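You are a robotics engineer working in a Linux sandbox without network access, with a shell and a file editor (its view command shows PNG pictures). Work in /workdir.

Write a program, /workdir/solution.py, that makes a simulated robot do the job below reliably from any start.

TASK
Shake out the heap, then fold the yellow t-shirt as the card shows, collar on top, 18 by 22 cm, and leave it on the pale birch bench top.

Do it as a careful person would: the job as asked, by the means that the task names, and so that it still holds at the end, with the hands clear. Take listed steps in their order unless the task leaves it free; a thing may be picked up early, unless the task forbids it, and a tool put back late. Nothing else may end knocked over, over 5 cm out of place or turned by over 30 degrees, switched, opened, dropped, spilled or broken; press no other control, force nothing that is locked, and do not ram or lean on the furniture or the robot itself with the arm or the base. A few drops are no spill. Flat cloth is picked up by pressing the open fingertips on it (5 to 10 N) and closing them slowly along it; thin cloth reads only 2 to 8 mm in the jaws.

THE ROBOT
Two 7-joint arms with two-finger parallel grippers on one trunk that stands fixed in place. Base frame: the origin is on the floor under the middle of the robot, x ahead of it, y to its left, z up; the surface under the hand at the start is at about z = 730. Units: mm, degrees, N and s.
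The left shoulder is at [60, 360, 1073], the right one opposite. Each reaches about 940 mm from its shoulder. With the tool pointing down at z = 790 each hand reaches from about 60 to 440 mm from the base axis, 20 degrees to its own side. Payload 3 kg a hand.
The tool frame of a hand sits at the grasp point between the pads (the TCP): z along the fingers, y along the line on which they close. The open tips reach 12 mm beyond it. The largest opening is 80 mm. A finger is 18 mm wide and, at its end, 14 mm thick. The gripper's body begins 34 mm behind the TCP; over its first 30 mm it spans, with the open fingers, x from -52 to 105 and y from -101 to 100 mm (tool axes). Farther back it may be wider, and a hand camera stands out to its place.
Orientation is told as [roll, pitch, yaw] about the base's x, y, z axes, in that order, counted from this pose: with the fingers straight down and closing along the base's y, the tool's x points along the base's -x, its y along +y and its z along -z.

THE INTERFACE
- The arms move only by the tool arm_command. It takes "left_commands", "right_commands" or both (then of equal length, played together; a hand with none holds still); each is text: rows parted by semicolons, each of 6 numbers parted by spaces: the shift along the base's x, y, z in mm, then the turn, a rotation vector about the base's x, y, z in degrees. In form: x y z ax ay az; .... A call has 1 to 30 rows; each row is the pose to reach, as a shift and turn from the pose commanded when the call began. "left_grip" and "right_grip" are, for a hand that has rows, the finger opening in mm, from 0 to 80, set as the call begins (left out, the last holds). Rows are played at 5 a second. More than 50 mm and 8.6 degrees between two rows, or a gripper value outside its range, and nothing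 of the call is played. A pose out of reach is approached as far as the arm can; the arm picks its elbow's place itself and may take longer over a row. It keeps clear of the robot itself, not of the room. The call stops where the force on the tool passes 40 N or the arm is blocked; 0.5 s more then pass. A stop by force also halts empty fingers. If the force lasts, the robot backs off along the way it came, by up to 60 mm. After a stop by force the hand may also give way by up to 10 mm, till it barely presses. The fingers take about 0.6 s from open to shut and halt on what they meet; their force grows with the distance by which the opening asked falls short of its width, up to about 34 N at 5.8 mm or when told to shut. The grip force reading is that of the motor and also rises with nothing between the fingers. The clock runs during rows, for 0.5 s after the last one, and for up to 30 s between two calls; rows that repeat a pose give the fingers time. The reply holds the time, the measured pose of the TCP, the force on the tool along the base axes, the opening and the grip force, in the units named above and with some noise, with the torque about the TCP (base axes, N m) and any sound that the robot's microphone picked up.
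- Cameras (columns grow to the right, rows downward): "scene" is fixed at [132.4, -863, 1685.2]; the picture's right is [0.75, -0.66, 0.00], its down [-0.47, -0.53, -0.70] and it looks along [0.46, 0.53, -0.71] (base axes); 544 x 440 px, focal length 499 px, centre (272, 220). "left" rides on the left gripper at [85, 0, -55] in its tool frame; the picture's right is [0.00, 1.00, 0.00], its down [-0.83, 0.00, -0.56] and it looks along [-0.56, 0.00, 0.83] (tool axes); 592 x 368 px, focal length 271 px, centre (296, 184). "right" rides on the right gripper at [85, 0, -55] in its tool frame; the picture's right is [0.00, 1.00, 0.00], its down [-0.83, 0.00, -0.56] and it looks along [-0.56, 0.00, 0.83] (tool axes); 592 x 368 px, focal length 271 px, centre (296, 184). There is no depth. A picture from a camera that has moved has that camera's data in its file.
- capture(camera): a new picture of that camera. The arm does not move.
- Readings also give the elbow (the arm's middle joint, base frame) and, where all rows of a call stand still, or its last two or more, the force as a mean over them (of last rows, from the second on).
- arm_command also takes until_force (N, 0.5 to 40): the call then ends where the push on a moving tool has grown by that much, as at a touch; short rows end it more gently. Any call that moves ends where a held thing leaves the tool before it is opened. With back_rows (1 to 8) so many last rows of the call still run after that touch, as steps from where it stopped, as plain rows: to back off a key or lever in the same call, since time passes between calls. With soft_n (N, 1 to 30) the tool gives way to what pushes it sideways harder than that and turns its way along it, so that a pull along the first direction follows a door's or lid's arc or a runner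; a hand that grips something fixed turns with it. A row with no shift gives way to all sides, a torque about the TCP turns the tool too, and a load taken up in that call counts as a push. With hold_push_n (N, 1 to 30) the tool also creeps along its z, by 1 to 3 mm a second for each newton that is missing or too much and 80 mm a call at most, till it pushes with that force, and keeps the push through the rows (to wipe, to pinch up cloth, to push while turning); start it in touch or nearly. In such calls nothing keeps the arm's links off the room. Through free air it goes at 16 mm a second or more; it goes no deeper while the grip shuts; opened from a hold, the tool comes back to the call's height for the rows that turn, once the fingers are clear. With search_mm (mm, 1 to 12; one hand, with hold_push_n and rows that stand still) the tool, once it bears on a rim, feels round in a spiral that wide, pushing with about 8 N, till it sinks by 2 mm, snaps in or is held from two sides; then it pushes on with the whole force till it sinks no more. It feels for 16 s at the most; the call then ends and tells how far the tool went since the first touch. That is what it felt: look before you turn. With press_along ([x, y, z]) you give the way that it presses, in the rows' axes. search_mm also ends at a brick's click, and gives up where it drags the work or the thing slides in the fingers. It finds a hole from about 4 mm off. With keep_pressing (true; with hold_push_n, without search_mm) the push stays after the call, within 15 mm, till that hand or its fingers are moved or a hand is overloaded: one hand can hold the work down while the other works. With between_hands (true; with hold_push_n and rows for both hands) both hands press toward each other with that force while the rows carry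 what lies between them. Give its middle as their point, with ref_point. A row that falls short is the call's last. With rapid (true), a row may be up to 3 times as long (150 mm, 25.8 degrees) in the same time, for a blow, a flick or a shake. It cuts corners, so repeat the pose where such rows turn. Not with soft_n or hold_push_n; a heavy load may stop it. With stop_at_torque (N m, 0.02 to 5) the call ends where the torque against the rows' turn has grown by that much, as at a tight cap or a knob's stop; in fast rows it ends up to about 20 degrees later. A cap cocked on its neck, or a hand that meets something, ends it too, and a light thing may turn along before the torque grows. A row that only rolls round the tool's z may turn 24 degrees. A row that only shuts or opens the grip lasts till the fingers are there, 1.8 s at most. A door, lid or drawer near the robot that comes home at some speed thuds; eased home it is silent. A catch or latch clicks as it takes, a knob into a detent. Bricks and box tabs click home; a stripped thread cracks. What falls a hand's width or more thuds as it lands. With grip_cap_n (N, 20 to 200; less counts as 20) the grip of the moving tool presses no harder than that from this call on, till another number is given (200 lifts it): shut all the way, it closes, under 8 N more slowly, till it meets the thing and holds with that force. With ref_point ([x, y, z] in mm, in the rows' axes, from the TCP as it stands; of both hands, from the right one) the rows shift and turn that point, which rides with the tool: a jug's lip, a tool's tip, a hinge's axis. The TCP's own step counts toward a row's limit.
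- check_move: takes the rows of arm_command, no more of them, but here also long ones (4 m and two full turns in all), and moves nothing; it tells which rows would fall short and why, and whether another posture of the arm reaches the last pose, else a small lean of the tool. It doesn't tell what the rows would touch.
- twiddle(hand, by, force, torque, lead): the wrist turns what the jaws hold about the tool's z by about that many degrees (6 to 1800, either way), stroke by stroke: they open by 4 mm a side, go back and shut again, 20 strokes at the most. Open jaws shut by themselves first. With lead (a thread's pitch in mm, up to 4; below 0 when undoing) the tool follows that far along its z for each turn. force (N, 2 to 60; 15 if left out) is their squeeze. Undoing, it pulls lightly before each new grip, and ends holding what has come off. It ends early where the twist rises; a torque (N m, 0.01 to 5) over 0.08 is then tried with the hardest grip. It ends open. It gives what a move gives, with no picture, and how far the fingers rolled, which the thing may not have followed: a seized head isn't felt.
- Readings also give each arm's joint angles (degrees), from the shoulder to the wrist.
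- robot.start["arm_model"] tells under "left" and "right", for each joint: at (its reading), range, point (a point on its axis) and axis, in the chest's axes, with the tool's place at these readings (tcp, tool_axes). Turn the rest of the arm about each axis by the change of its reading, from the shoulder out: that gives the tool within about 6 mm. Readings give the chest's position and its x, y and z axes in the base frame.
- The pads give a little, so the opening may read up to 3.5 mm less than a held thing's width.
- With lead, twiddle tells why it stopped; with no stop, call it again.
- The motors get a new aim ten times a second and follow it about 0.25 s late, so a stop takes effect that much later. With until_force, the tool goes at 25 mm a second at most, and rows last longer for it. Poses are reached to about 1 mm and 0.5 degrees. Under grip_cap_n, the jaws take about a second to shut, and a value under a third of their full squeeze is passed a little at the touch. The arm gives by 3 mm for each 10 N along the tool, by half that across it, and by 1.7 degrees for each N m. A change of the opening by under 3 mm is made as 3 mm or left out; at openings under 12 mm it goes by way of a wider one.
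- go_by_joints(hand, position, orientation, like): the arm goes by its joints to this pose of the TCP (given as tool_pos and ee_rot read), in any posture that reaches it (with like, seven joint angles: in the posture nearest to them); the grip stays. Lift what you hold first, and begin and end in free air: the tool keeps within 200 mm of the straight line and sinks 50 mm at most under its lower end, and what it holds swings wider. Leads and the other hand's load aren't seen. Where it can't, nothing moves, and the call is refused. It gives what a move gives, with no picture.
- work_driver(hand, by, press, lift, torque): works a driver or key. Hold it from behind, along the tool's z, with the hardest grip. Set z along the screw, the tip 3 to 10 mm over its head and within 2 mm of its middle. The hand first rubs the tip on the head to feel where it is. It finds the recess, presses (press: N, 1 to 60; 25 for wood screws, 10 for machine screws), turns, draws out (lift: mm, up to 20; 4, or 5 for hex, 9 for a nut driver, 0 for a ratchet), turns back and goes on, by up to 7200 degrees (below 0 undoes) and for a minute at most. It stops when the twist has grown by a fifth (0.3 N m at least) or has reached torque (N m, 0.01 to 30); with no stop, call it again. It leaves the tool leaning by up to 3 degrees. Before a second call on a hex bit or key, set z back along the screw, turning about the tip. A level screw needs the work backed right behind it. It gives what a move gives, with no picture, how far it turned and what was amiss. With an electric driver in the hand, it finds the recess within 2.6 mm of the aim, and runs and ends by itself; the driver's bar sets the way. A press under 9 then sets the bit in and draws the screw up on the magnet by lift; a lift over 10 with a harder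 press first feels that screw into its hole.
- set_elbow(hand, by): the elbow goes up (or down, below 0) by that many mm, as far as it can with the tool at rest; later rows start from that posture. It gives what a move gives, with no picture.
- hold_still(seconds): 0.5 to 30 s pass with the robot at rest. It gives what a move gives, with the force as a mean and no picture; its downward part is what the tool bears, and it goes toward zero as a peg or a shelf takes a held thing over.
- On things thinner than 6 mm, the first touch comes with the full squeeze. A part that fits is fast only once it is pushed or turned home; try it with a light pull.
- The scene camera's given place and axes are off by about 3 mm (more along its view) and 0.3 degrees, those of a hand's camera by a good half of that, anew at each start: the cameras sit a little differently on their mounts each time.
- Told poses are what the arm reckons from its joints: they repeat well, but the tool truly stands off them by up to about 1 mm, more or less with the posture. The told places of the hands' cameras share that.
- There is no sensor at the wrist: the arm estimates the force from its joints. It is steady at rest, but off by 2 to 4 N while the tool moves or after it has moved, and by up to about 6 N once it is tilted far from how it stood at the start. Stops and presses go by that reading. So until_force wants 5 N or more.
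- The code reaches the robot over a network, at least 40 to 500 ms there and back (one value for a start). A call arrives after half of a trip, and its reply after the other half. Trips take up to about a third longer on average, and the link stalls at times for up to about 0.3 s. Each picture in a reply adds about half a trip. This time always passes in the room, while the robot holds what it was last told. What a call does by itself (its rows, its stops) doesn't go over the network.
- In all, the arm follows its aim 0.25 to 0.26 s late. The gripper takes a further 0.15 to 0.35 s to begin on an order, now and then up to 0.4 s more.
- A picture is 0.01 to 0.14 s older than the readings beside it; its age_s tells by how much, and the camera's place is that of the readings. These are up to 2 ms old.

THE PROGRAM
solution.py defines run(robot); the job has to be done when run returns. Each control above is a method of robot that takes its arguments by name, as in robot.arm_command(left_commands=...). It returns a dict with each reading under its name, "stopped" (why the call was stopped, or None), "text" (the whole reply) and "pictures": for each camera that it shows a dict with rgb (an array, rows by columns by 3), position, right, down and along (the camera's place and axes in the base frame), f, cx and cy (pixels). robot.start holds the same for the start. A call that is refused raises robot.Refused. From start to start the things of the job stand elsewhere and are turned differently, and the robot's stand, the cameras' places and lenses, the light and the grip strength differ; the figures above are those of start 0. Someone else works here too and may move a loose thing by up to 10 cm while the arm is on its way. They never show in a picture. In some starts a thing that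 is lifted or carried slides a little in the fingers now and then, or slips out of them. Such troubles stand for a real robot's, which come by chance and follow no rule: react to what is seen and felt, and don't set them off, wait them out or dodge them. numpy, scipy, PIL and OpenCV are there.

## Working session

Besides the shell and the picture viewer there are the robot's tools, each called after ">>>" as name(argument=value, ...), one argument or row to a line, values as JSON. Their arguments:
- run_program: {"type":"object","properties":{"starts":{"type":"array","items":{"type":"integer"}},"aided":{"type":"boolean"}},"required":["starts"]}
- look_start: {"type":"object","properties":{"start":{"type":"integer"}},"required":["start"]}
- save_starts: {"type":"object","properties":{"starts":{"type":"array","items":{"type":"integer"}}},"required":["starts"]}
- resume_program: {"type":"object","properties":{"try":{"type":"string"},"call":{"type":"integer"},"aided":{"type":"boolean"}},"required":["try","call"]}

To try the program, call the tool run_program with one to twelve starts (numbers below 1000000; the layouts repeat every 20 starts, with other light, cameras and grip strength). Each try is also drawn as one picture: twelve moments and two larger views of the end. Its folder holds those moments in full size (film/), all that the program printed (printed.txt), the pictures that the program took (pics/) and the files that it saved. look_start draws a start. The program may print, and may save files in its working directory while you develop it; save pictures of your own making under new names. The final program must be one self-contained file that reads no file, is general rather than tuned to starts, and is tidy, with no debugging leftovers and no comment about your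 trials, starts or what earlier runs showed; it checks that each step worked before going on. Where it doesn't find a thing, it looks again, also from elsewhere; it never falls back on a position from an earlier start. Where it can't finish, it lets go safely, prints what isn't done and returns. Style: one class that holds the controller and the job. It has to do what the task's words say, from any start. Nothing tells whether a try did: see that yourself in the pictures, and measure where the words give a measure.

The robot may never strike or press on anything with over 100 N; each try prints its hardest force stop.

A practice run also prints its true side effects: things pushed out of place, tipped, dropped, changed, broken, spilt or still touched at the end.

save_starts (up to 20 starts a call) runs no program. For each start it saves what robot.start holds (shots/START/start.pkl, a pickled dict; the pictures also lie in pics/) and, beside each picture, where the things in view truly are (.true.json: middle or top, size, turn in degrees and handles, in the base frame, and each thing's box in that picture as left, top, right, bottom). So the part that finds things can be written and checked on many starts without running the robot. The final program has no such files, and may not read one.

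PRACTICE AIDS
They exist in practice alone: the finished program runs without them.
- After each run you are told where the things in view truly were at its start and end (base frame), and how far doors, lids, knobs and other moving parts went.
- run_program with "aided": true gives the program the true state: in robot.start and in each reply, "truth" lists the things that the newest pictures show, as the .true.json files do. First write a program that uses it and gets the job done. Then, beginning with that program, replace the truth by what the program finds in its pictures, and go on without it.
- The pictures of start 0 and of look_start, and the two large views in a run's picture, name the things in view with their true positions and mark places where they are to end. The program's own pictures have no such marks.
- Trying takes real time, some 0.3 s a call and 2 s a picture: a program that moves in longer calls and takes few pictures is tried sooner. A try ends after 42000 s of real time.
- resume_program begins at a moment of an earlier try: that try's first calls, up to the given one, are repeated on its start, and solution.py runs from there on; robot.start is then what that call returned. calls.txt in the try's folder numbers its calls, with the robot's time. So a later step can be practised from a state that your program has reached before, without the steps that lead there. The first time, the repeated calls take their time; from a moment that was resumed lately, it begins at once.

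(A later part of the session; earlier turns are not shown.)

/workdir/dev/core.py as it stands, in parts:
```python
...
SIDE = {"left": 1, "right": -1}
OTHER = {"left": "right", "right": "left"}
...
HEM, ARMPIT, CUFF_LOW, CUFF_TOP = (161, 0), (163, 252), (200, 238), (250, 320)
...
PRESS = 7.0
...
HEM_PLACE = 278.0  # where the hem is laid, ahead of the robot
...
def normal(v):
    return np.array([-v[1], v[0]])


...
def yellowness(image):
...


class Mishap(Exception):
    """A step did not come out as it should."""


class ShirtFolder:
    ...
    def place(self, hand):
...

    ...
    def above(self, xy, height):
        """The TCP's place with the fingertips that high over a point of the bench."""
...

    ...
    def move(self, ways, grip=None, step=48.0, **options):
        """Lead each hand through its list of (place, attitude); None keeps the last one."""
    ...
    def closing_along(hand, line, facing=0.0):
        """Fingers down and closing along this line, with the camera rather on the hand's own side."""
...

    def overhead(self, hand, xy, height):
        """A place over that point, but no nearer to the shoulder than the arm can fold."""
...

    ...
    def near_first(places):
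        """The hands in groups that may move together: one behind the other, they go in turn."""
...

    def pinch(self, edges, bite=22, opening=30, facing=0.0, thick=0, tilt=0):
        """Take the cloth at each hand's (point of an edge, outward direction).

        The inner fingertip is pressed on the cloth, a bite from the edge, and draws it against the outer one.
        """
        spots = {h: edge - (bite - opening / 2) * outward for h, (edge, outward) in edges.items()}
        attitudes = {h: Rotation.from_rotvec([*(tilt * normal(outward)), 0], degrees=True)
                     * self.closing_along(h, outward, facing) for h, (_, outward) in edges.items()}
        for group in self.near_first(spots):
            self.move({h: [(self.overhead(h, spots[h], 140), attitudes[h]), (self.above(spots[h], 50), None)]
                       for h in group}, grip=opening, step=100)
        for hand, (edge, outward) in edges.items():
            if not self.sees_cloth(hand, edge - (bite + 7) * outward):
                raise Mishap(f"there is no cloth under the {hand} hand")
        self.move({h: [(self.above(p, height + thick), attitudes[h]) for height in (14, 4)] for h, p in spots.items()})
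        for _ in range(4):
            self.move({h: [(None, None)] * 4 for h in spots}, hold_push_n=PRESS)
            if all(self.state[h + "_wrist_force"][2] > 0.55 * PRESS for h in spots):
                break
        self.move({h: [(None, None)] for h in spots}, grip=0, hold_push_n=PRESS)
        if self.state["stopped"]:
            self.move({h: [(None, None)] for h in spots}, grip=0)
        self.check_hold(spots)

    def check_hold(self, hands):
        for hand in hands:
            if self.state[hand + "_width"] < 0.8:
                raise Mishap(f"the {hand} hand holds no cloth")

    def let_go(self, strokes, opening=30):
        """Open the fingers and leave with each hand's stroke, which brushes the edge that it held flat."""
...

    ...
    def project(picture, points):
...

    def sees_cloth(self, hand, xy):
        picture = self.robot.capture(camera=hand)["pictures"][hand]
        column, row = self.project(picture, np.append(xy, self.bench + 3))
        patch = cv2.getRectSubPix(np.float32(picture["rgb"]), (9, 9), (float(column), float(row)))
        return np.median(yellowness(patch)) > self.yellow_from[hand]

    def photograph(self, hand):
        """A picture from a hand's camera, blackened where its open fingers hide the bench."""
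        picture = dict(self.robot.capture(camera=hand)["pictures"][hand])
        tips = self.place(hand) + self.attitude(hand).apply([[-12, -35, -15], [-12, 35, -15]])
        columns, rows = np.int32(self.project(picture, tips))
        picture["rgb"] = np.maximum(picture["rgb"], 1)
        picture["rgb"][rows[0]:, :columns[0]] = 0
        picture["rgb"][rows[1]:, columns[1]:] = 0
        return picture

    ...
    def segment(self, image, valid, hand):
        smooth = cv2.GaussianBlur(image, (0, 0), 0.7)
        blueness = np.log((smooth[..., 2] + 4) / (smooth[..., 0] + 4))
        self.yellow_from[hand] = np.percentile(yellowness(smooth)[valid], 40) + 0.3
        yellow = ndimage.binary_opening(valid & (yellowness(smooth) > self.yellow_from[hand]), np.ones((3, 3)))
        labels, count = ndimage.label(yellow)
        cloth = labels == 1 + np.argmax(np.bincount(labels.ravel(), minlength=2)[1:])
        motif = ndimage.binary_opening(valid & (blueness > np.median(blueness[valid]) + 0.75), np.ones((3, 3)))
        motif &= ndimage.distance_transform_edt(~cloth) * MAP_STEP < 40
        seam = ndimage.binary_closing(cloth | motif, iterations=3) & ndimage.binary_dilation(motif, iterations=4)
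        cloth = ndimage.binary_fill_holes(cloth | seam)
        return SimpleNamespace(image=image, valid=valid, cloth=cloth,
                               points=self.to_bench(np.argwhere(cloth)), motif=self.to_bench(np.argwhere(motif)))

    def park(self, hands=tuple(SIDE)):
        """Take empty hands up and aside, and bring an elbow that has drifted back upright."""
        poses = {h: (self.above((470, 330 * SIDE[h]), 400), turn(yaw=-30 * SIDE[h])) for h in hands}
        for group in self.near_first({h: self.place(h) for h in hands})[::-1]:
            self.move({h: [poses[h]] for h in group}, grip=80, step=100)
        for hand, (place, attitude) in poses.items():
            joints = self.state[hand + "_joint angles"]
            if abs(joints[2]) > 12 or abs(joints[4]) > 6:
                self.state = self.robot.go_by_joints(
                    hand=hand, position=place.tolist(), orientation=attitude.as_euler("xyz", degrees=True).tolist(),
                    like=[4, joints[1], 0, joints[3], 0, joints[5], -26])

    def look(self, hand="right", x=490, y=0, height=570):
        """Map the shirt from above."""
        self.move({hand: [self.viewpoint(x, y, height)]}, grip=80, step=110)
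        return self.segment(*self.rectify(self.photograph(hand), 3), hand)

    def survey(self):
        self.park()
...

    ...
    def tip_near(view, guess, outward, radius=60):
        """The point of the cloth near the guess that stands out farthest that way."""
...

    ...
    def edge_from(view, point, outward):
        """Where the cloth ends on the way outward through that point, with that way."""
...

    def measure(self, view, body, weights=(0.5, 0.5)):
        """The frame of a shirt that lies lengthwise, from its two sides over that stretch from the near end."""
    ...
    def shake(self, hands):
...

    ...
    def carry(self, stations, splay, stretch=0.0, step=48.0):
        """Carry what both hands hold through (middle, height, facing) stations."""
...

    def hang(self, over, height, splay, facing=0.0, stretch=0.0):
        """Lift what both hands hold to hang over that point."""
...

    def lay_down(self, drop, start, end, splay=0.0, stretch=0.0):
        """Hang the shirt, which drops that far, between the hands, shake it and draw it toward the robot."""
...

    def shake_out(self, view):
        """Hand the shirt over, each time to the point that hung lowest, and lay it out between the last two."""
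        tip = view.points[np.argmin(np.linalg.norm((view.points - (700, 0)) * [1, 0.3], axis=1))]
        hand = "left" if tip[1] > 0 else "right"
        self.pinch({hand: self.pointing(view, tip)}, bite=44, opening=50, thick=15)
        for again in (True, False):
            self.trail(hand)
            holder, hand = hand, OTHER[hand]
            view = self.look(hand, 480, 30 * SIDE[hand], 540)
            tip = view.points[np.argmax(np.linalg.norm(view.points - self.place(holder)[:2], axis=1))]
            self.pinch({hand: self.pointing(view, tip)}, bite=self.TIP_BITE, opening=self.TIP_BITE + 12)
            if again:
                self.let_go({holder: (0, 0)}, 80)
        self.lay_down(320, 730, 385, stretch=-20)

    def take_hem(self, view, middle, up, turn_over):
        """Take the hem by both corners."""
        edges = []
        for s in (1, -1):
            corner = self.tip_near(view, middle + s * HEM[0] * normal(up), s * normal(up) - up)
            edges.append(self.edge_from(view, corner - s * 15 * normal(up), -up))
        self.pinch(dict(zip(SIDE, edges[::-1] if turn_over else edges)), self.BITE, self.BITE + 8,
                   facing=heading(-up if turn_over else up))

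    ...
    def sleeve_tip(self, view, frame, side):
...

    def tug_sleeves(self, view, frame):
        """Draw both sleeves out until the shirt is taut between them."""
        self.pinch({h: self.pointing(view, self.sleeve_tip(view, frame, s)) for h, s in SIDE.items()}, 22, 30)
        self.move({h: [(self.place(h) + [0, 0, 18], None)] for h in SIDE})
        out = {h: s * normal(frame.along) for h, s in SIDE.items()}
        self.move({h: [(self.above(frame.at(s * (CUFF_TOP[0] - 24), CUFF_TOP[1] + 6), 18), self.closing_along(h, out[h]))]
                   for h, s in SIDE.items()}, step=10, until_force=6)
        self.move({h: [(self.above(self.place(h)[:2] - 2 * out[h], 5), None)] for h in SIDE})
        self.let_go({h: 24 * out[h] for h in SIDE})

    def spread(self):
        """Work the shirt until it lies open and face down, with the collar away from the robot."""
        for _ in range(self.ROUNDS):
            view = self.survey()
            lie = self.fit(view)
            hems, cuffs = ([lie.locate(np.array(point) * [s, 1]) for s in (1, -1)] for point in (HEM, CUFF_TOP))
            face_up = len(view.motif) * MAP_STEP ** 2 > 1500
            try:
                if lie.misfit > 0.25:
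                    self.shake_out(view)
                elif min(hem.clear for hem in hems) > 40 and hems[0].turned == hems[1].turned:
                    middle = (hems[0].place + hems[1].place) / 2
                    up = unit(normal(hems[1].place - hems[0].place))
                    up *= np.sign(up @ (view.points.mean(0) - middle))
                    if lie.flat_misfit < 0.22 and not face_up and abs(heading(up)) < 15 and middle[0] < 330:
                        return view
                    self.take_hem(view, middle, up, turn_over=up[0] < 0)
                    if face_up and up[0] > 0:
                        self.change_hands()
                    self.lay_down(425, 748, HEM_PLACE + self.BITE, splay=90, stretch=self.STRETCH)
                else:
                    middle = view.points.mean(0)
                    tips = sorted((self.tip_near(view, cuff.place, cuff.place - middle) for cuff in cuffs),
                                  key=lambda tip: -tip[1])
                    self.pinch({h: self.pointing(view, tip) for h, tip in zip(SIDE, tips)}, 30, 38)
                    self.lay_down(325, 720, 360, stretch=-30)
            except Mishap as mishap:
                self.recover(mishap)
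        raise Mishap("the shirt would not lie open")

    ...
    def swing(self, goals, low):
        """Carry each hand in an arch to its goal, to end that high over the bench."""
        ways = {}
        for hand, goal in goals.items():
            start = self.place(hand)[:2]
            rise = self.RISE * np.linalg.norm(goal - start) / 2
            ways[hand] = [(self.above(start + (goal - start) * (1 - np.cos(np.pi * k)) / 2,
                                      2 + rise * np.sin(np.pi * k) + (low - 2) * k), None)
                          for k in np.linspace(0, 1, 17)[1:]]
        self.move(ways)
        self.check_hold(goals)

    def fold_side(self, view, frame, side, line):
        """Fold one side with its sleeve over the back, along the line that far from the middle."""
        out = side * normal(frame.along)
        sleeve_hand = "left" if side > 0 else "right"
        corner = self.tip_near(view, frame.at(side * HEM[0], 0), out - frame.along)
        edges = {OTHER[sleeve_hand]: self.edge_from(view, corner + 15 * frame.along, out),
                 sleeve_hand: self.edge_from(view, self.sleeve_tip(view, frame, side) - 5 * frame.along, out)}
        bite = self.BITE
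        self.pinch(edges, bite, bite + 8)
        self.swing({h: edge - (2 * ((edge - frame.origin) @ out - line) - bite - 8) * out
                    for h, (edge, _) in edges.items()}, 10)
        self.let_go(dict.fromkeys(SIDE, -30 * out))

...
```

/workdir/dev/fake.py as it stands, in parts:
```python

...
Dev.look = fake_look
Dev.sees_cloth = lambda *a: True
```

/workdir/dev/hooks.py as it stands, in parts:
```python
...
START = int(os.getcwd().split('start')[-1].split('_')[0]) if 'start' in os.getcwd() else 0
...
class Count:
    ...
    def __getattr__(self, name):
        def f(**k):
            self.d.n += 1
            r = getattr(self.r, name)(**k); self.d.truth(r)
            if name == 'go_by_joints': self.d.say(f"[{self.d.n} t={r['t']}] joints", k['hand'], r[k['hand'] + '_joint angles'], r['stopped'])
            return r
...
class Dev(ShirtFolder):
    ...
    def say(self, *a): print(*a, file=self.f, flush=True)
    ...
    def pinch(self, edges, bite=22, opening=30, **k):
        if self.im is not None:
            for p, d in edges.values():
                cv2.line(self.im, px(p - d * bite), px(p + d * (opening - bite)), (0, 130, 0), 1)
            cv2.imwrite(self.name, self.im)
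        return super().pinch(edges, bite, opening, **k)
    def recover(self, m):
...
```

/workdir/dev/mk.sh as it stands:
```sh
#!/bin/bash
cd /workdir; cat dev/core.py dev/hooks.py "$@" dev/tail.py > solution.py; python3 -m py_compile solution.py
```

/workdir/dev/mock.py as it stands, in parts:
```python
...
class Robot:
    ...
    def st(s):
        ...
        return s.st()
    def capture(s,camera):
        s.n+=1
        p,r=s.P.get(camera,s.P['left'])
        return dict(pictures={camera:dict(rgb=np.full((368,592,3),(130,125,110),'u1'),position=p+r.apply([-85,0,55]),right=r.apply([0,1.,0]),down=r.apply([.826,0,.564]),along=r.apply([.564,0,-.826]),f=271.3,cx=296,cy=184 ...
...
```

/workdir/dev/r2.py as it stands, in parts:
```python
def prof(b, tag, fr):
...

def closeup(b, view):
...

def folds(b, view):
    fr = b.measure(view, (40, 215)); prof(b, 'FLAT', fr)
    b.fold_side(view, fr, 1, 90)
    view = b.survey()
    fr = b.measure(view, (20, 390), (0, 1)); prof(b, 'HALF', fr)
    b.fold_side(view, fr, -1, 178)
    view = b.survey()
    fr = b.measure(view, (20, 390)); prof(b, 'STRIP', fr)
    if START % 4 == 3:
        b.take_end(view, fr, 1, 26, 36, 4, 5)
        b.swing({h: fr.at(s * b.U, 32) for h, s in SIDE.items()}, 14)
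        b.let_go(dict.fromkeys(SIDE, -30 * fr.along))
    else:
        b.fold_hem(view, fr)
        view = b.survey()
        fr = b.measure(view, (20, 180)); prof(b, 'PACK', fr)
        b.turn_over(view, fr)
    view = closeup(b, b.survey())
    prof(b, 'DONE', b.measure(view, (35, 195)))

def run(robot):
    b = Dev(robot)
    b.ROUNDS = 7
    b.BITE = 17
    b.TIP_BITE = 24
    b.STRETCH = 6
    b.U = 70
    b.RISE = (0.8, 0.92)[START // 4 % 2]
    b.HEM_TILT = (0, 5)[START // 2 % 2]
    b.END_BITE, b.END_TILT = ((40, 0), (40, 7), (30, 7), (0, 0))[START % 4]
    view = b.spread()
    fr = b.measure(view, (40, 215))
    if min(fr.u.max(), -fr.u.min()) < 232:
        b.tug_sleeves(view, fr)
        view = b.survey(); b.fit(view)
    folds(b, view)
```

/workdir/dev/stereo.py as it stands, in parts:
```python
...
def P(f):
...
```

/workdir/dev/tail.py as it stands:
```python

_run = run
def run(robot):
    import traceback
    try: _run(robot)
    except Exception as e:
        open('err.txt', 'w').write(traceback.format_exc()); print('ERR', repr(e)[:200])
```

View /workdir/tmp/a.png

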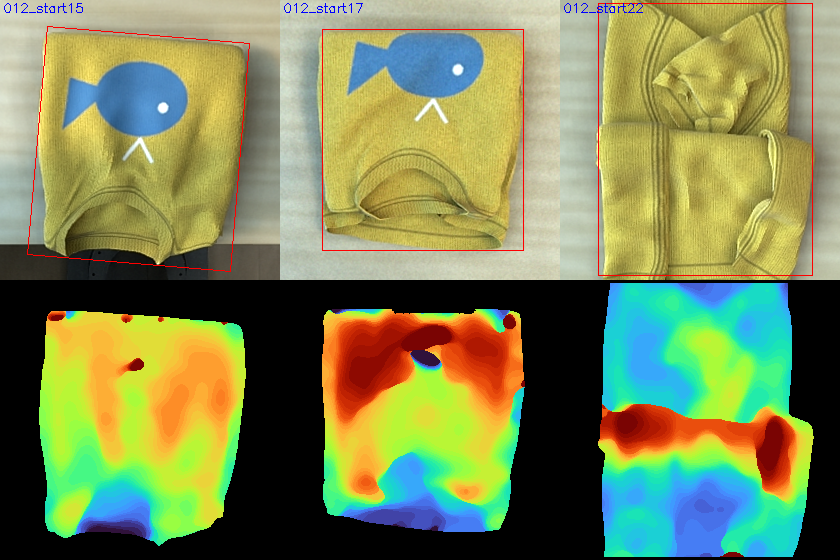

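```bash
cd /workdir; python3 - <<'E'
s=open('dev/core.py').read()
a=s.index('    def pinch('); b=s.index('    def check_hold')
s=s[:a]+'''    def pinch(self, edges, bite=20, opening=26, facing=0.0, thick=0):
        """Take the cloth at each hand's (point of an edge, outward direction); tell how far in each one took it.

        The inner fingertip is pressed on the cloth, a bite from the edge, and draws it against the outer one.
        A hand that comes up empty tries again farther in.
        """
        attitudes = {h: self.closing_along(h, outward, facing) for h, (_, outward) in edges.items()}
        spots = {h: edge - (bite - opening / 2) * outward for h, (edge, outward) in edges.items()}
        for group in self.near_first(spots):
            self.move({h: [(self.overhead(h, spots[h], 140), attitudes[h]), (self.above(spots[h], 40 + thick), None)]
                       for h in group}, grip=opening, step=100)
        bites = {}
        for deeper in (0, 12, 20):
            for hand in spots:
                bites[hand] = bite + deeper
                outward = edges[hand][1]
                spots[hand] = self.edge_below(hand, outward) - (bites[hand] - opening / 2) * outward
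            self.move({h: [(self.above(p, height + thick), attitudes[h]) for height in (25, 12, 4)]
                       for h, p in spots.items()})
            self.press_and_close(spots)
            spots = {h: p for h, p in spots.items() if self.state[h + "_width"] < 1.5}
            if not spots:
                return bites
            opening += 4
            self.move({h: [(self.above(p, 40 + thick), None)] for h, p in spots.items()}, step=15)
            self.move({h: [(None, None)] * 2 for h in spots}, grip=opening)
        raise Mishap("the cloth would not be picked up")

    def press_and_close(self, hands):
        for _ in range(4):
            self.move({h: [(None, None)] * 4 for h in hands}, hold_push_n=PRESS)
            if all(self.state[h + "_wrist_force"][2] > 0.55 * PRESS for h in hands):
                break
        self.move({h: [(None, None)] for h in hands}, grip=0, hold_push_n=PRESS)
        if self.state["stopped"]:
            self.move({h: [(None, None)] for h in hands}, grip=0)

'''+s[b:]
a=s.index('    def sees_cloth('); b=s.index('    def photograph')
s=s[:a]+'''    def edge_below(self, hand, outward):
        """A close look at where the cloth ends under a hand, on the line along which its fingers close."""
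        picture = self.robot.capture(camera=hand)["pictures"][hand]
        offsets = np.arange(-35, 30)
        line = self.place(hand)[:2] + offsets[:, None] * outward
        columns, rows = self.project(picture, np.insert(line, 2, self.bench + 4, axis=1)[None])
        colours = cv2.remap(cv2.blur(np.float32(picture["rgb"]), (3, 7)), columns, rows, cv2.INTER_LINEAR)[0]
        cloth = ndimage.binary_opening(yellowness(colours) > self.yellow_from[hand], np.ones(6))
        if not cloth.any():
            raise Mishap(f"there is no cloth under the {hand} hand")
        return line[cloth][-1]

'''+s[b:]
a=s.index('    def park('); b=s.index('    def look(')
s=s[:a]+'''    def park(self, hands=tuple(SIDE)):
        """Take empty hands up and aside, the farther one first, by their joints, which sets the elbows upright."""
        for hand in sorted(hands, key=lambda h: -self.place(h)[0]):
            self.state = self.robot.go_by_joints(
                hand=hand, position=self.above((470, 330 * SIDE[hand]), 400).tolist(),
                orientation=[0, 0, -30 * SIDE[hand]], like=[4, -26, 0, 135, 0, 72, -26])

'''+s[b:]
a=s.index('    def tug_sleeves('); b=s.index('    def spread(')
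s=s[:a]+s[b:]
s=s.replace("self.BITE, self.BITE + 8,","self.BITE, self.BITE + 6,")
s=s.replace("self.lay_down(425, 748, HEM_PLACE + self.BITE, splay=90, stretch=self.STRETCH)","self.lay_hem()")
a=s.index('    def fold_side(')
s=s[:a]+'''    def fold_side(self, view, frame, side, line, taper):
        """Fold one side with its sleeve over the back, along the line that far from the middle."""
        out = side * normal(frame.along)
        sleeve_hand = "left" if side > 0 else "right"
        corner = self.tip_near(view, frame.at(side * HEM[0], 0), out - frame.along)
        edges = {OTHER[sleeve_hand]: self.edge_from(view, corner + 15 * frame.along, out),
                 sleeve_hand: self.edge_from(view, self.sleeve_tip(view, frame, side) - self.CUFF * frame.along, out)}
        bites = self.pinch(edges, self.BITE, self.BITE + 6)
        goals = {h: edge - (2 * ((edge - frame.origin) @ out - line) - bites[h] - 8) * out for h, (edge, _) in edges.items()}
        goals[OTHER[sleeve_hand]] -= 2 * taper * out
        goals[sleeve_hand] -= self.DV * frame.along
        self.swing(goals, {OTHER[sleeve_hand]: 9, sleeve_hand: 13 if side > 0 else 19})
        self.let_go(dict.fromkeys(SIDE, -26 * out))

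    def take_end(self, view, frame, half, bite, opening, thick):
        """Take the near end, that far to each side of its middle."""
        return self.pinch({h: self.edge_from(view, frame.at(s * half, 100), -frame.along) for h, s in SIDE.items()},
                          bite, opening, thick=thick)

    def fold_hem(self, view, frame):
        """Draw the strip straight and fold its hem up to the collar."""
        draw, half = 25, np.ptp(frame.sides[0]) / 2 - 17
        bites = self.take_end(view, frame, half, 24, 32, 4)
        self.move({h: [(self.above(frame.at(s * half, bites[h] - 16 - draw), 8), None)] for h, s in SIDE.items()}, step=12)
        self.swing({h: frame.at(s * half, frame.v.max() - draw + self.OVER - bites[h] - 22) for h, s in SIDE.items()},
                   dict.fromkeys(SIDE, 16))
        self.let_go(dict.fromkeys(SIDE, 24 * frame.along))

    def turn_over(self, view, frame):
        """Lift the folded shirt by its crease and lay it down on its other face."""
        self.take_end(view, frame, np.ptp(frame.sides[0]) / 2 - 22, self.END_BITE, self.END_BITE + 10, 8)
        x = frame.origin[0]
        self.carry([((x, 0), height, 0) for x, height in ((x, 60), (x - 20, 150), (400, 215), (385, 215), (395, 200),
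                                                          (430, 178), (600, 28), (615, 13))], 90, step=self.SPEED)
        self.let_go(dict.fromkeys(SIDE, (30, 0)), 36)
'''
s=s.replace("(low - 2) * k","(low[hand] - 2) * k")
s=s.replace('''    def shake_out(''','''    def lay_hem(self):
        start, end, drop, mode = 748, HEM_PLACE + self.BITE, 425, self.next_mode()
        line = lambda heights: [((end + (start - end) * (z - 12) / drop, 0), z, 0) for z in heights]
        if mode == 4:
            self.carry(line([60, 200, 380]), 90, self.STRETCH)
            self.carry(line([320, 320, 380, 380, 310, 310, 370, 370, 300]), 90, step=120)
            self.carry(line([12]) + [((end, 0), 5, 0)], 90)
        else:
            self.hang(np.array([start, 0]), drop + (110 if mode != 3 else 30), 90, stretch=self.STRETCH)
            if mode != 3:
                self.shake(SIDE)
            if mode == 1:
                self.carry(line([437, 300]), 90)
                self.carry(line([380, 380, 310, 310, 370, 370, 300]), 90, step=120)
                self.carry(line([12]) + [((end, 0), 5, 0)], 90)
            elif mode == 2:
                self.carry(line([437, 437, 120, 40, 12]) + [((end, 0), 5, 0)], 90, step=120)
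            elif mode == 3:
                self.carry(line([437, 437, 437, 437, 12]) + [((end, 0), 5, 0)], 90, step=30)
            else:
                self.carry(line([437, 12]) + [((end, 0), 5, 0)], 90)
        self.let_go(dict.fromkeys(SIDE, (-24, 0)))

    def shake_out(''')
open('dev/core.py','w').write(s)
h=open('dev/hooks.py').read()
h=h.replace("bite=22, opening=30","bite=20, opening=26").replace("        return super().pinch(edges, bite, opening, **k)","""        self.edges = edges
        r = super().pinch(edges, bite, opening, **k)
        if max(r.values()) > bite: self.say('  RETRY', self.n, r)
        return r
    def edge_below(self, hand, outward):
        e = super().edge_below(hand, outward); self.say('  EDGE', self.n, hand, round((e - self.edges[hand][0]) @ outward)); return e""")
h=h.replace("r[k['hand'] + '_joint angles'], r['stopped'])","r['stopped'])")
open('dev/hooks.py','w').write(h)
r=open('dev/r2.py').read()
a=r.index('def folds(')
r=r[:a]+'''def folds(b, view):
    fr = b.measure(view, (40, 215)); prof(b, 'FLAT', fr)
    b.fold_side(view, fr, 1, 91, b.TAPER)
    view = b.survey()
    fr = b.measure(view, (20, 390), (0, 1)); prof(b, 'HALF', fr)
    b.fold_side(view, fr, -1, 170, 2 * b.TAPER)
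    view = b.survey()
    fr = b.measure(view, (20, 390)); prof(b, 'STRIP', fr)
    b.fold_hem(view, fr)
    view = b.survey()
    fr = b.measure(view, (20, 180)); prof(b, 'PACK', fr)
    b.turn_over(view, fr)
    view = closeup(b, b.survey())
    prof(b, 'DONE', b.measure(view, (35, 195)))

def run(robot):
    b = Dev(robot)
    b.ROUNDS = 7
    b.BITE = 20
    b.TIP_BITE = 24
    b.STRETCH = 6
    b.RISE = 0.82
    b.TAPER = (7, 13)[START % 2]
    b.CUFF = (5, 25)[START // 2 % 2]
    b.DV = (0, 10)[START // 4 % 2]
    b.OVER = 8
    b.END_BITE = (22, 30)[START // 3 % 2]
    b.SPEED = (30, 48)[START // 6 % 2]
    modes = iter([START % 4, (START + 1) % 4, (START + 2) % 4, (START + 3) % 4] * 5)
    def nm():
        b.mode = next(modes); b.count += 1; b.say('  MODE', b.mode); return b.mode
    b.count = 0; b.next_mode = nm
    view = b.spread()
    for k in range(7):
        fr = b.measure(view, (40, 215))
        b.say('  SLEEVES', b.mode, round(fr.u.max()), round(-fr.u.min()), round(fr.v.max()))
        if b.count >= 4:
            if min(fr.u.max(), -fr.u.min()) > 230 or b.count >= 6: break
            modes = iter([4])
        b.take_hem(view, fr.origin, fr.along, False); b.lay_hem()
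        view = b.spread()
    folds(b, view)
'''
open('dev/r2.py','w').write(r)
f=open('dev/fake.py').read().replace("Dev.sees_cloth = lambda *a: True","Dev.edge_below = lambda s, h, o: s.edges[h][0]")
open('dev/fake.py','w').write(f)
m=open('dev/mock.py').read().replace("    def capture(","    def go_by_joints(s,hand,position,orientation,like):\n        s.P[hand]=(np.array(position),R.from_euler('xyz',orientation,degrees=True)); s.t+=2; return s.st()\n    def capture(")
open('dev/mock.py','w').write(m)
E
dev/mk.sh dev/fake.py dev/r2.py; SEQ="008_8/003 008_8/013 008_8/023 011_8/037 011_8/052 012_23/101 012_23/101 012_23/101 012_23/101 @F @H @S @P @P" C=30 python3 dev/mock.py 1 2>&1 | grep -v "fore', 'fore" | cut -c1-150 | head -14; grep -v '^\[' tmp/mock_start1/log.txt | tail -8; dev/mk.sh dev/r2.py
```

```text
Traceback (most recent call last):
  File "/workdir/dev/mock.py", line 55, in <module>
    r=Robot(); runpy.run_path('/workdir/solution.py')['_run'](r); print('t',r.t)
               ~~~~~~~~~~~~~~~~~~~~~~~~~~~~~~~~~~~~~~~~~~~~~~^^^
  File "/workdir/solution.py", line 703, in run
    folds(b, view)
    ~~~~~^^^^^^^^^
  File "/workdir/solution.py", line 675, in folds
    prof(b, 'DONE', b.measure(view, (35, 195)))
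                    ~~~~~~~~~^^^^^^^^^^^^^^^^^
  File "/workdir/solution.py", line 350, in measure
    near = np.percentile(v, 0.5) - 1
           ~~~~~~~~~~~~~^^^^^^^^
```

```bash
cd /workdir; python3 - <<'E'
s=open('dev/core.py').read()
s=s.replace('''        cloth = ndimage.binary_opening(yellowness(colours) > self.yellow_from[hand], np.ones(6))
        if not cloth.any():''','''        cloth = largest(yellowness(colours) > self.yellow_from[hand])
        if cloth.sum() < 6:''')
s=s.replace('''        labels, count = ndimage.label(yellow)
        cloth = labels == 1 + np.argmax(np.bincount(labels.ravel(), minlength=2)[1:])
''','''        cloth = largest(yellow)
''')
s=s.replace('''class Mishap(''','''def largest(mask):
    labels, _ = ndimage.label(mask)
    return labels == 1 + np.argmax(np.bincount(labels.ravel(), minlength=2)[1:])


class Mishap(''')
open('dev/core.py','w').write(s)
E
dev/mk.sh dev/r2.py
```

```text
(no output)
```

>>> run_program(
  starts=[24,25,26,27,28,29,30,31,32,33,34,35],
  aided=true,
)

```text
start 24: the program ran to its end; ended at 575 s after 249 calls; force stops 0; side effects: none; picture: runs/013_start24/film.png
truly, at the start (base frame, mm): pale birch bench top top [650.0, -30.0, 730.0], turned -90.0 degrees; yellow t-shirt middle [487.0, -99.0, 762.0], its own corners (two of the hem, then the upper outer ends) [[566.0, -95.0, 731.0], [494.0, -104.0, 731.0], [438.0, -1.0, 731.0], [542.0, -176.0, 731.0]], the middle of its top edge [403.0, -77.0, 735.0], 21% lying open; folding card middle [920.0, -104.0, 863.0], turned -87.0 degrees
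truly, at the end (base frame, mm): pale birch bench top top [650.0, -30.0, 730.0], turned -90.0 degrees; yellow t-shirt middle [551.0, -2.0, 746.0], its own corners (two of the hem, then the upper outer ends) [[449.0, -66.0, 735.0], [476.0, 31.0, 741.0], [518.0, 14.0, 763.0], [504.0, -8.0, 733.0]], the middle of its top edge [438.0, -8.0, 732.0], 27% lying open

start 25: the program ran to its end; ended at 469 s after 236 calls; force stops 0; side effects: none; picture: runs/013_start25/film.png
truly, at the start (base frame, mm): pale birch bench top top [650.0, -30.0, 730.0], turned -90.0 degrees; yellow t-shirt middle [493.0, -81.0, 762.0], its own corners (two of the hem, then the upper outer ends) [[414.0, -85.0, 731.0], [486.0, -76.0, 731.0], [542.0, -179.0, 731.0], [438.0, -4.0, 731.0]], the middle of its top edge [577.0, -103.0, 735.0], 20% lying open; folding card middle [908.0, -132.0, 863.0], turned -88.0 degrees
truly, at the end (base frame, mm): pale birch bench top top [650.0, -30.0, 730.0], turned -90.0 degrees; yellow t-shirt middle [533.0, 1.0, 743.0], its own corners (two of the hem, then the upper outer ends) [[438.0, -83.0, 743.0], [440.0, 45.0, 736.0], [503.0, 16.0, 747.0], [472.0, -28.0, 736.0]], the middle of its top edge [423.0, 28.0, 732.0], 29% lying open

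start 26: the program ran to its end; ended at 446 s after 191 calls; force stops 0; side effects: none; picture: runs/013_start26/film.png
truly, at the start (base frame, mm): pale birch bench top top [650.0, -30.0, 730.0], turned -90.0 degrees; yellow t-shirt middle [493.0, -81.0, 762.0], its own corners (two of the hem, then the upper outer ends) [[414.0, -85.0, 731.0], [486.0, -76.0, 731.0], [542.0, -179.0, 731.0], [438.0, -4.0, 731.0]], the middle of its top edge [577.0, -103.0, 735.0], 20% lying open; folding card middle [900.0, -50.0, 863.0], turned -81.0 degrees; handle of the big window middle [244.0, 619.0, 1177.0], turned to 0.0 degrees (shut 0.0, open 90.0)
truly, at the end (base frame, mm): pale birch bench top top [650.0, -30.0, 730.0], turned -90.0 degrees; yellow t-shirt middle [467.0, 20.0, 737.0], its own corners (two of the hem, then the upper outer ends) [[669.0, 176.0, 732.0], [658.0, -121.0, 732.0], [369.0, -218.0, 738.0], [342.0, 236.0, 741.0]], the middle of its top edge [450.0, 24.0, 736.0], 73% lying open
truly, parts that move: handle of the big window turns from 0 (shut) to 90 (open) degrees: 0 at the start, 0 to 0 on the way, 0 at the end
ERR Mishap('the shirt would not lie open')

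start 27: the program ran to its end; ended at 418 s after 201 calls; force stops 0; side effects: none; picture: runs/013_start27/film.png
truly, at the start (base frame, mm): pale birch bench top top [650.0, -30.0, 730.0], turned -90.0 degrees; yellow t-shirt middle [487.0, -99.0, 762.0], its own corners (two of the hem, then the upper outer ends) [[566.0, -95.0, 731.0], [494.0, -104.0, 731.0], [438.0, -1.0, 731.0], [542.0, -176.0, 731.0]], the middle of its top edge [403.0, -77.0, 735.0], 21% lying open
truly, at the end (base frame, mm): pale birch bench top top [650.0, -30.0, 730.0], turned -90.0 degrees; yellow t-shirt middle [552.0, -3.0, 744.0], its own corners (two of the hem, then the upper outer ends) [[446.0, -38.0, 732.0], [451.0, 54.0, 738.0], [535.0, 19.0, 750.0], [540.0, 8.0, 741.0]], the middle of its top edge [443.0, -22.0, 732.0], 26% lying open

start 28: the program ran to its end; ended at 540 s after 241 calls; force stops 0; side effects: none; picture: runs/013_start28/film.png
truly, at the start (base frame, mm): pale birch bench top top [650.0, -30.0, 730.0], turned -90.0 degrees; yellow t-shirt middle [493.0, -81.0, 762.0], its own corners (two of the hem, then the upper outer ends) [[414.0, -85.0, 731.0], [486.0, -76.0, 731.0], [542.0, -179.0, 731.0], [438.0, -4.0, 731.0]], the middle of its top edge [577.0, -103.0, 735.0], 20% lying open; folding card middle [924.0, -51.0, 863.0], turned -90.0 degrees
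truly, at the end (base frame, mm): pale birch bench top top [650.0, -30.0, 730.0], turned -90.0 degrees; yellow t-shirt middle [562.0, 2.0, 744.0], its own corners (two of the hem, then the upper outer ends) [[463.0, -38.0, 735.0], [471.0, 55.0, 734.0], [510.0, -42.0, 752.0], [532.0, 30.0, 736.0]], the middle of its top edge [448.0, -16.0, 732.0], 25% lying open; handle of the big window middle [244.0, 619.0, 1177.0], turned to 0.0 degrees (shut 0.0, open 90.0)
truly, parts that move: handle of the big window turns from 0 (shut) to 90 (open) degrees: 0 at the start, 0 to 0 on the way, 0 at the end

start 29: the program ran to its end; ended at 470 s after 214 calls; force stops 0; side effects: none; picture: runs/013_start29/film.png
truly, at the start (base frame, mm): pale birch bench top top [650.0, -30.0, 730.0], turned -90.0 degrees; yellow t-shirt middle [487.0, -99.0, 762.0], its own corners (two of the hem, then the upper outer ends) [[566.0, -95.0, 731.0], [494.0, -104.0, 731.0], [438.0, -1.0, 731.0], [542.0, -176.0, 731.0]], the middle of its top edge [403.0, -77.0, 735.0], 21% lying open; folding card middle [916.0, -32.0, 863.0], turned -87.0 degrees
truly, at the end (base frame, mm): pale birch bench top top [650.0, -30.0, 730.0], turned -90.0 degrees; yellow t-shirt middle [551.0, 1.0, 743.0], its own corners (two of the hem, then the upper outer ends) [[450.0, -73.0, 741.0], [458.0, 30.0, 740.0], [513.0, -20.0, 753.0], [528.0, 66.0, 739.0]], the middle of its top edge [438.0, -11.0, 732.0], 27% lying open; handle of the big window middle [244.0, 619.0, 1177.0], turned to 0.0 degrees (shut 0.0, open 90.0)
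truly, parts that move: handle of the big window turns from 0 (shut) to 90 (open) degrees: 0 at the start, 0 to 0 on the way, 0 at the end

start 30: the program ran to its end; ended at 477 s after 229 calls; force stops 0; side effects: none; picture: runs/013_start30/film.png
truly, at the start (base frame, mm): pale birch bench top top [650.0, -30.0, 730.0], turned -90.0 degrees; yellow t-shirt middle [493.0, -81.0, 762.0], its own corners (two of the hem, then the upper outer ends) [[414.0, -86.0, 731.0], [486.0, -77.0, 731.0], [542.0, -179.0, 731.0], [438.0, -4.0, 731.0]], the middle of its top edge [577.0, -103.0, 735.0], 20% lying open; folding card middle [912.0, -87.0, 863.0], turned -87.0 degrees; handle of the big window middle [244.0, 619.0, 1177.0], turned to 0.0 degrees (shut 0.0, open 90.0)
truly, at the end (base frame, mm): pale birch bench top top [650.0, -30.0, 730.0], turned -90.0 degrees; yellow t-shirt middle [542.0, 5.0, 744.0], its own corners (two of the hem, then the upper outer ends) [[423.0, -93.0, 733.0], [458.0, 62.0, 739.0], [510.0, 26.0, 748.0], [501.0, 1.0, 734.0]], the middle of its top edge [438.0, 14.0, 732.0], 28% lying open; handle of the big window middle [244.0, 619.0, 1177.0], turned to 0.0 degrees (shut 0.0, open 90.0)
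truly, parts that move: handle of the big window turns from 0 (shut) to 90 (open) degrees: 0 at the start, 0 to 0 on the way, 0 at the end

start 31: the program ran to its end; ended at 438 s after 206 calls; force stops 0; side effects: none; picture: runs/013_start31/film.png
truly, at the start (base frame, mm): pale birch bench top top [650.0, -30.0, 730.0], turned -90.0 degrees; yellow t-shirt middle [487.0, -99.0, 762.0], its own corners (two of the hem, then the upper outer ends) [[566.0, -95.0, 731.0], [494.0, -104.0, 731.0], [438.0, -1.0, 731.0], [542.0, -176.0, 731.0]], the middle of its top edge [403.0, -77.0, 735.0], 21% lying open; folding card middle [920.0, -106.0, 863.0], turned -93.0 degrees
truly, at the end (base frame, mm): pale birch bench top top [650.0, -30.0, 730.0], turned -90.0 degrees; yellow t-shirt middle [532.0, -7.0, 745.0], its own corners (two of the hem, then the upper outer ends) [[453.0, -74.0, 755.0], [460.0, 63.0, 735.0], [524.0, 51.0, 745.0], [455.0, -59.0, 743.0]], the middle of its top edge [427.0, -14.0, 736.0], 27% lying open

start 32: the program ran to its end; ended at 452 s after 229 calls; force stops 0; side effects: none; picture: runs/013_start32/film.png
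truly, at the start (base frame, mm): pale birch bench top top [650.0, -30.0, 730.0], turned -90.0 degrees; yellow t-shirt middle [493.0, -81.0, 762.0], its own corners (two of the hem, then the upper outer ends) [[414.0, -85.0, 731.0], [486.0, -76.0, 731.0], [542.0, -179.0, 731.0], [438.0, -4.0, 731.0]], the middle of its top edge [577.0, -103.0, 735.0], 20% lying open; folding card middle [903.0, -97.0, 863.0], turned -83.0 degrees
truly, at the end (base frame, mm): pale birch bench top top [650.0, -30.0, 730.0], turned -90.0 degrees; yellow t-shirt middle [542.0, -1.0, 744.0], its own corners (two of the hem, then the upper outer ends) [[439.0, -53.0, 740.0], [449.0, 82.0, 736.0], [472.0, 7.0, 755.0], [481.0, -23.0, 736.0]], the middle of its top edge [436.0, -14.0, 735.0], 26% lying open; handle of the big window middle [244.0, 619.0, 1177.0], turned to 0.0 degrees (shut 0.0, open 90.0)
truly, parts that move: handle of the big window turns from 0 (shut) to 90 (open) degrees: 0 at the start, 0 to 0 on the way, 0 at the end

start 33: the program ran to its end; ended at 249 s after 132 calls; force stops 2, the hardest at 54 N; side effects: none; picture: runs/013_start33/film.png
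truly, at the start (base frame, mm): pale birch bench top top [650.0, -30.0, 730.0], turned -90.0 degrees; yellow t-shirt middle [493.0, -81.0, 762.0], its own corners (two of the hem, then the upper outer ends) [[414.0, -85.0, 731.0], [486.0, -76.0, 731.0], [542.0, -179.0, 731.0], [438.0, -4.0, 731.0]], the middle of its top edge [577.0, -103.0, 735.0], 20% lying open; handle of the big window middle [244.0, 619.0, 1177.0], turned to 0.0 degrees (shut 0.0, open 90.0); folding card middle [912.0, -54.0, 863.0], turned -90.0 degrees
truly, at the end (base frame, mm): pale birch bench top top [650.0, -30.0, 730.0], turned -90.0 degrees; yellow t-shirt middle [505.0, -13.0, 734.0], its own corners (two of the hem, then the upper outer ends) [[267.0, -151.0, 736.0], [288.0, 149.0, 739.0], [618.0, 158.0, 731.0], [606.0, -246.0, 733.0]], the middle of its top edge [701.0, -23.0, 732.0], 94% lying open
truly, parts that move: handle of the big window turns from 0 (shut) to 90 (open) degrees: 0 at the start, 0 to 0 on the way, 0 at the end
Trying again: a move was stopped: stopped in row 5 (right hand): the force on the tool passed its limit at 54 N (the readings are from after the stop) (hand on the other arm); the commanded pose is now the measured one
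Trying again: a move was stopped: stopped in row 13 (right hand): the force on the tool passed its limit at 42 N (the readings are from after the stop) (hand on the other arm); the commanded pose is now the measured one
Trying again: a move fell short
Trying again: a move fell short
ERR Mishap('the shirt would not lie open')

start 34: the program ran to its end; ended at 392 s after 213 calls; force stops 0; side effects: none; picture: runs/013_start34/film.png
truly, at the start (base frame, mm): pale birch bench top top [650.0, -30.0, 730.0], turned -90.0 degrees; yellow t-shirt middle [487.0, -99.0, 762.0], its own corners (two of the hem, then the upper outer ends) [[566.0, -95.0, 731.0], [494.0, -104.0, 731.0], [438.0, -1.0, 731.0], [542.0, -176.0, 731.0]], the middle of its top edge [403.0, -77.0, 735.0], 21% lying open; folding card middle [910.0, -81.0, 863.0], turned -91.0 degrees
truly, at the end (base frame, mm): pale birch bench top top [650.0, -30.0, 730.0], turned -90.0 degrees; yellow t-shirt middle [540.0, 2.0, 743.0], its own corners (two of the hem, then the upper outer ends) [[446.0, -107.0, 732.0], [494.0, 79.0, 750.0], [517.0, 72.0, 743.0], [470.0, -46.0, 733.0]], the middle of its top edge [425.0, 30.0, 732.0], 34% lying open

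start 35: the program ran to its end; ended at 416 s after 217 calls; force stops 0; side effects: none; picture: runs/013_start35/film.png
truly, at the start (base frame, mm): pale birch bench top top [650.0, -30.0, 730.0], turned -90.0 degrees; yellow t-shirt middle [487.0, -99.0, 762.0], its own corners (two of the hem, then the upper outer ends) [[566.0, -95.0, 731.0], [494.0, -104.0, 731.0], [438.0, -1.0, 731.0], [542.0, -176.0, 731.0]], the middle of its top edge [403.0, -77.0, 735.0], 21% lying open; folding card middle [924.0, -129.0, 863.0], turned -88.0 degrees
truly, at the end (base frame, mm): pale birch bench top top [650.0, -30.0, 730.0], turned -90.0 degrees; yellow t-shirt middle [553.0, 3.0, 745.0], its own corners (two of the hem, then the upper outer ends) [[452.0, -57.0, 743.0], [455.0, 46.0, 736.0], [554.0, 19.0, 743.0], [537.0, -32.0, 738.0]], the middle of its top edge [451.0, -1.0, 733.0], 26% lying open
```

```bash
cd /workdir; wc -l dev/*.py; ls runs | tail -15
```

```text
  125 dev/base.py
  565 dev/core.py
  406 dev/core_v1.py
   15 dev/d2.py
   25 dev/dry.py
   31 dev/e1.py
   17 dev/fake.py
    9 dev/fits.py
   56 dev/fold1.py
   69 dev/hooks.py
    9 dev/j3.py
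    8 dev/lib.py
   55 dev/mock.py
   21 dev/mont.py
    2 dev/r1.py
   56 dev/r2.py
   39 dev/stereo.py
   11 dev/sum.py
   21 dev/t1.py
   45 dev/t2.py
    9 dev/t3.py
    7 dev/tail.py
 1601 total
012_start22
012_start23
013_start24
013_start25
013_start26
013_start27
013_start28
013_start29
013_start30
013_start31
013_start32
013_start33
013_start34
013_start35
x_start0
```

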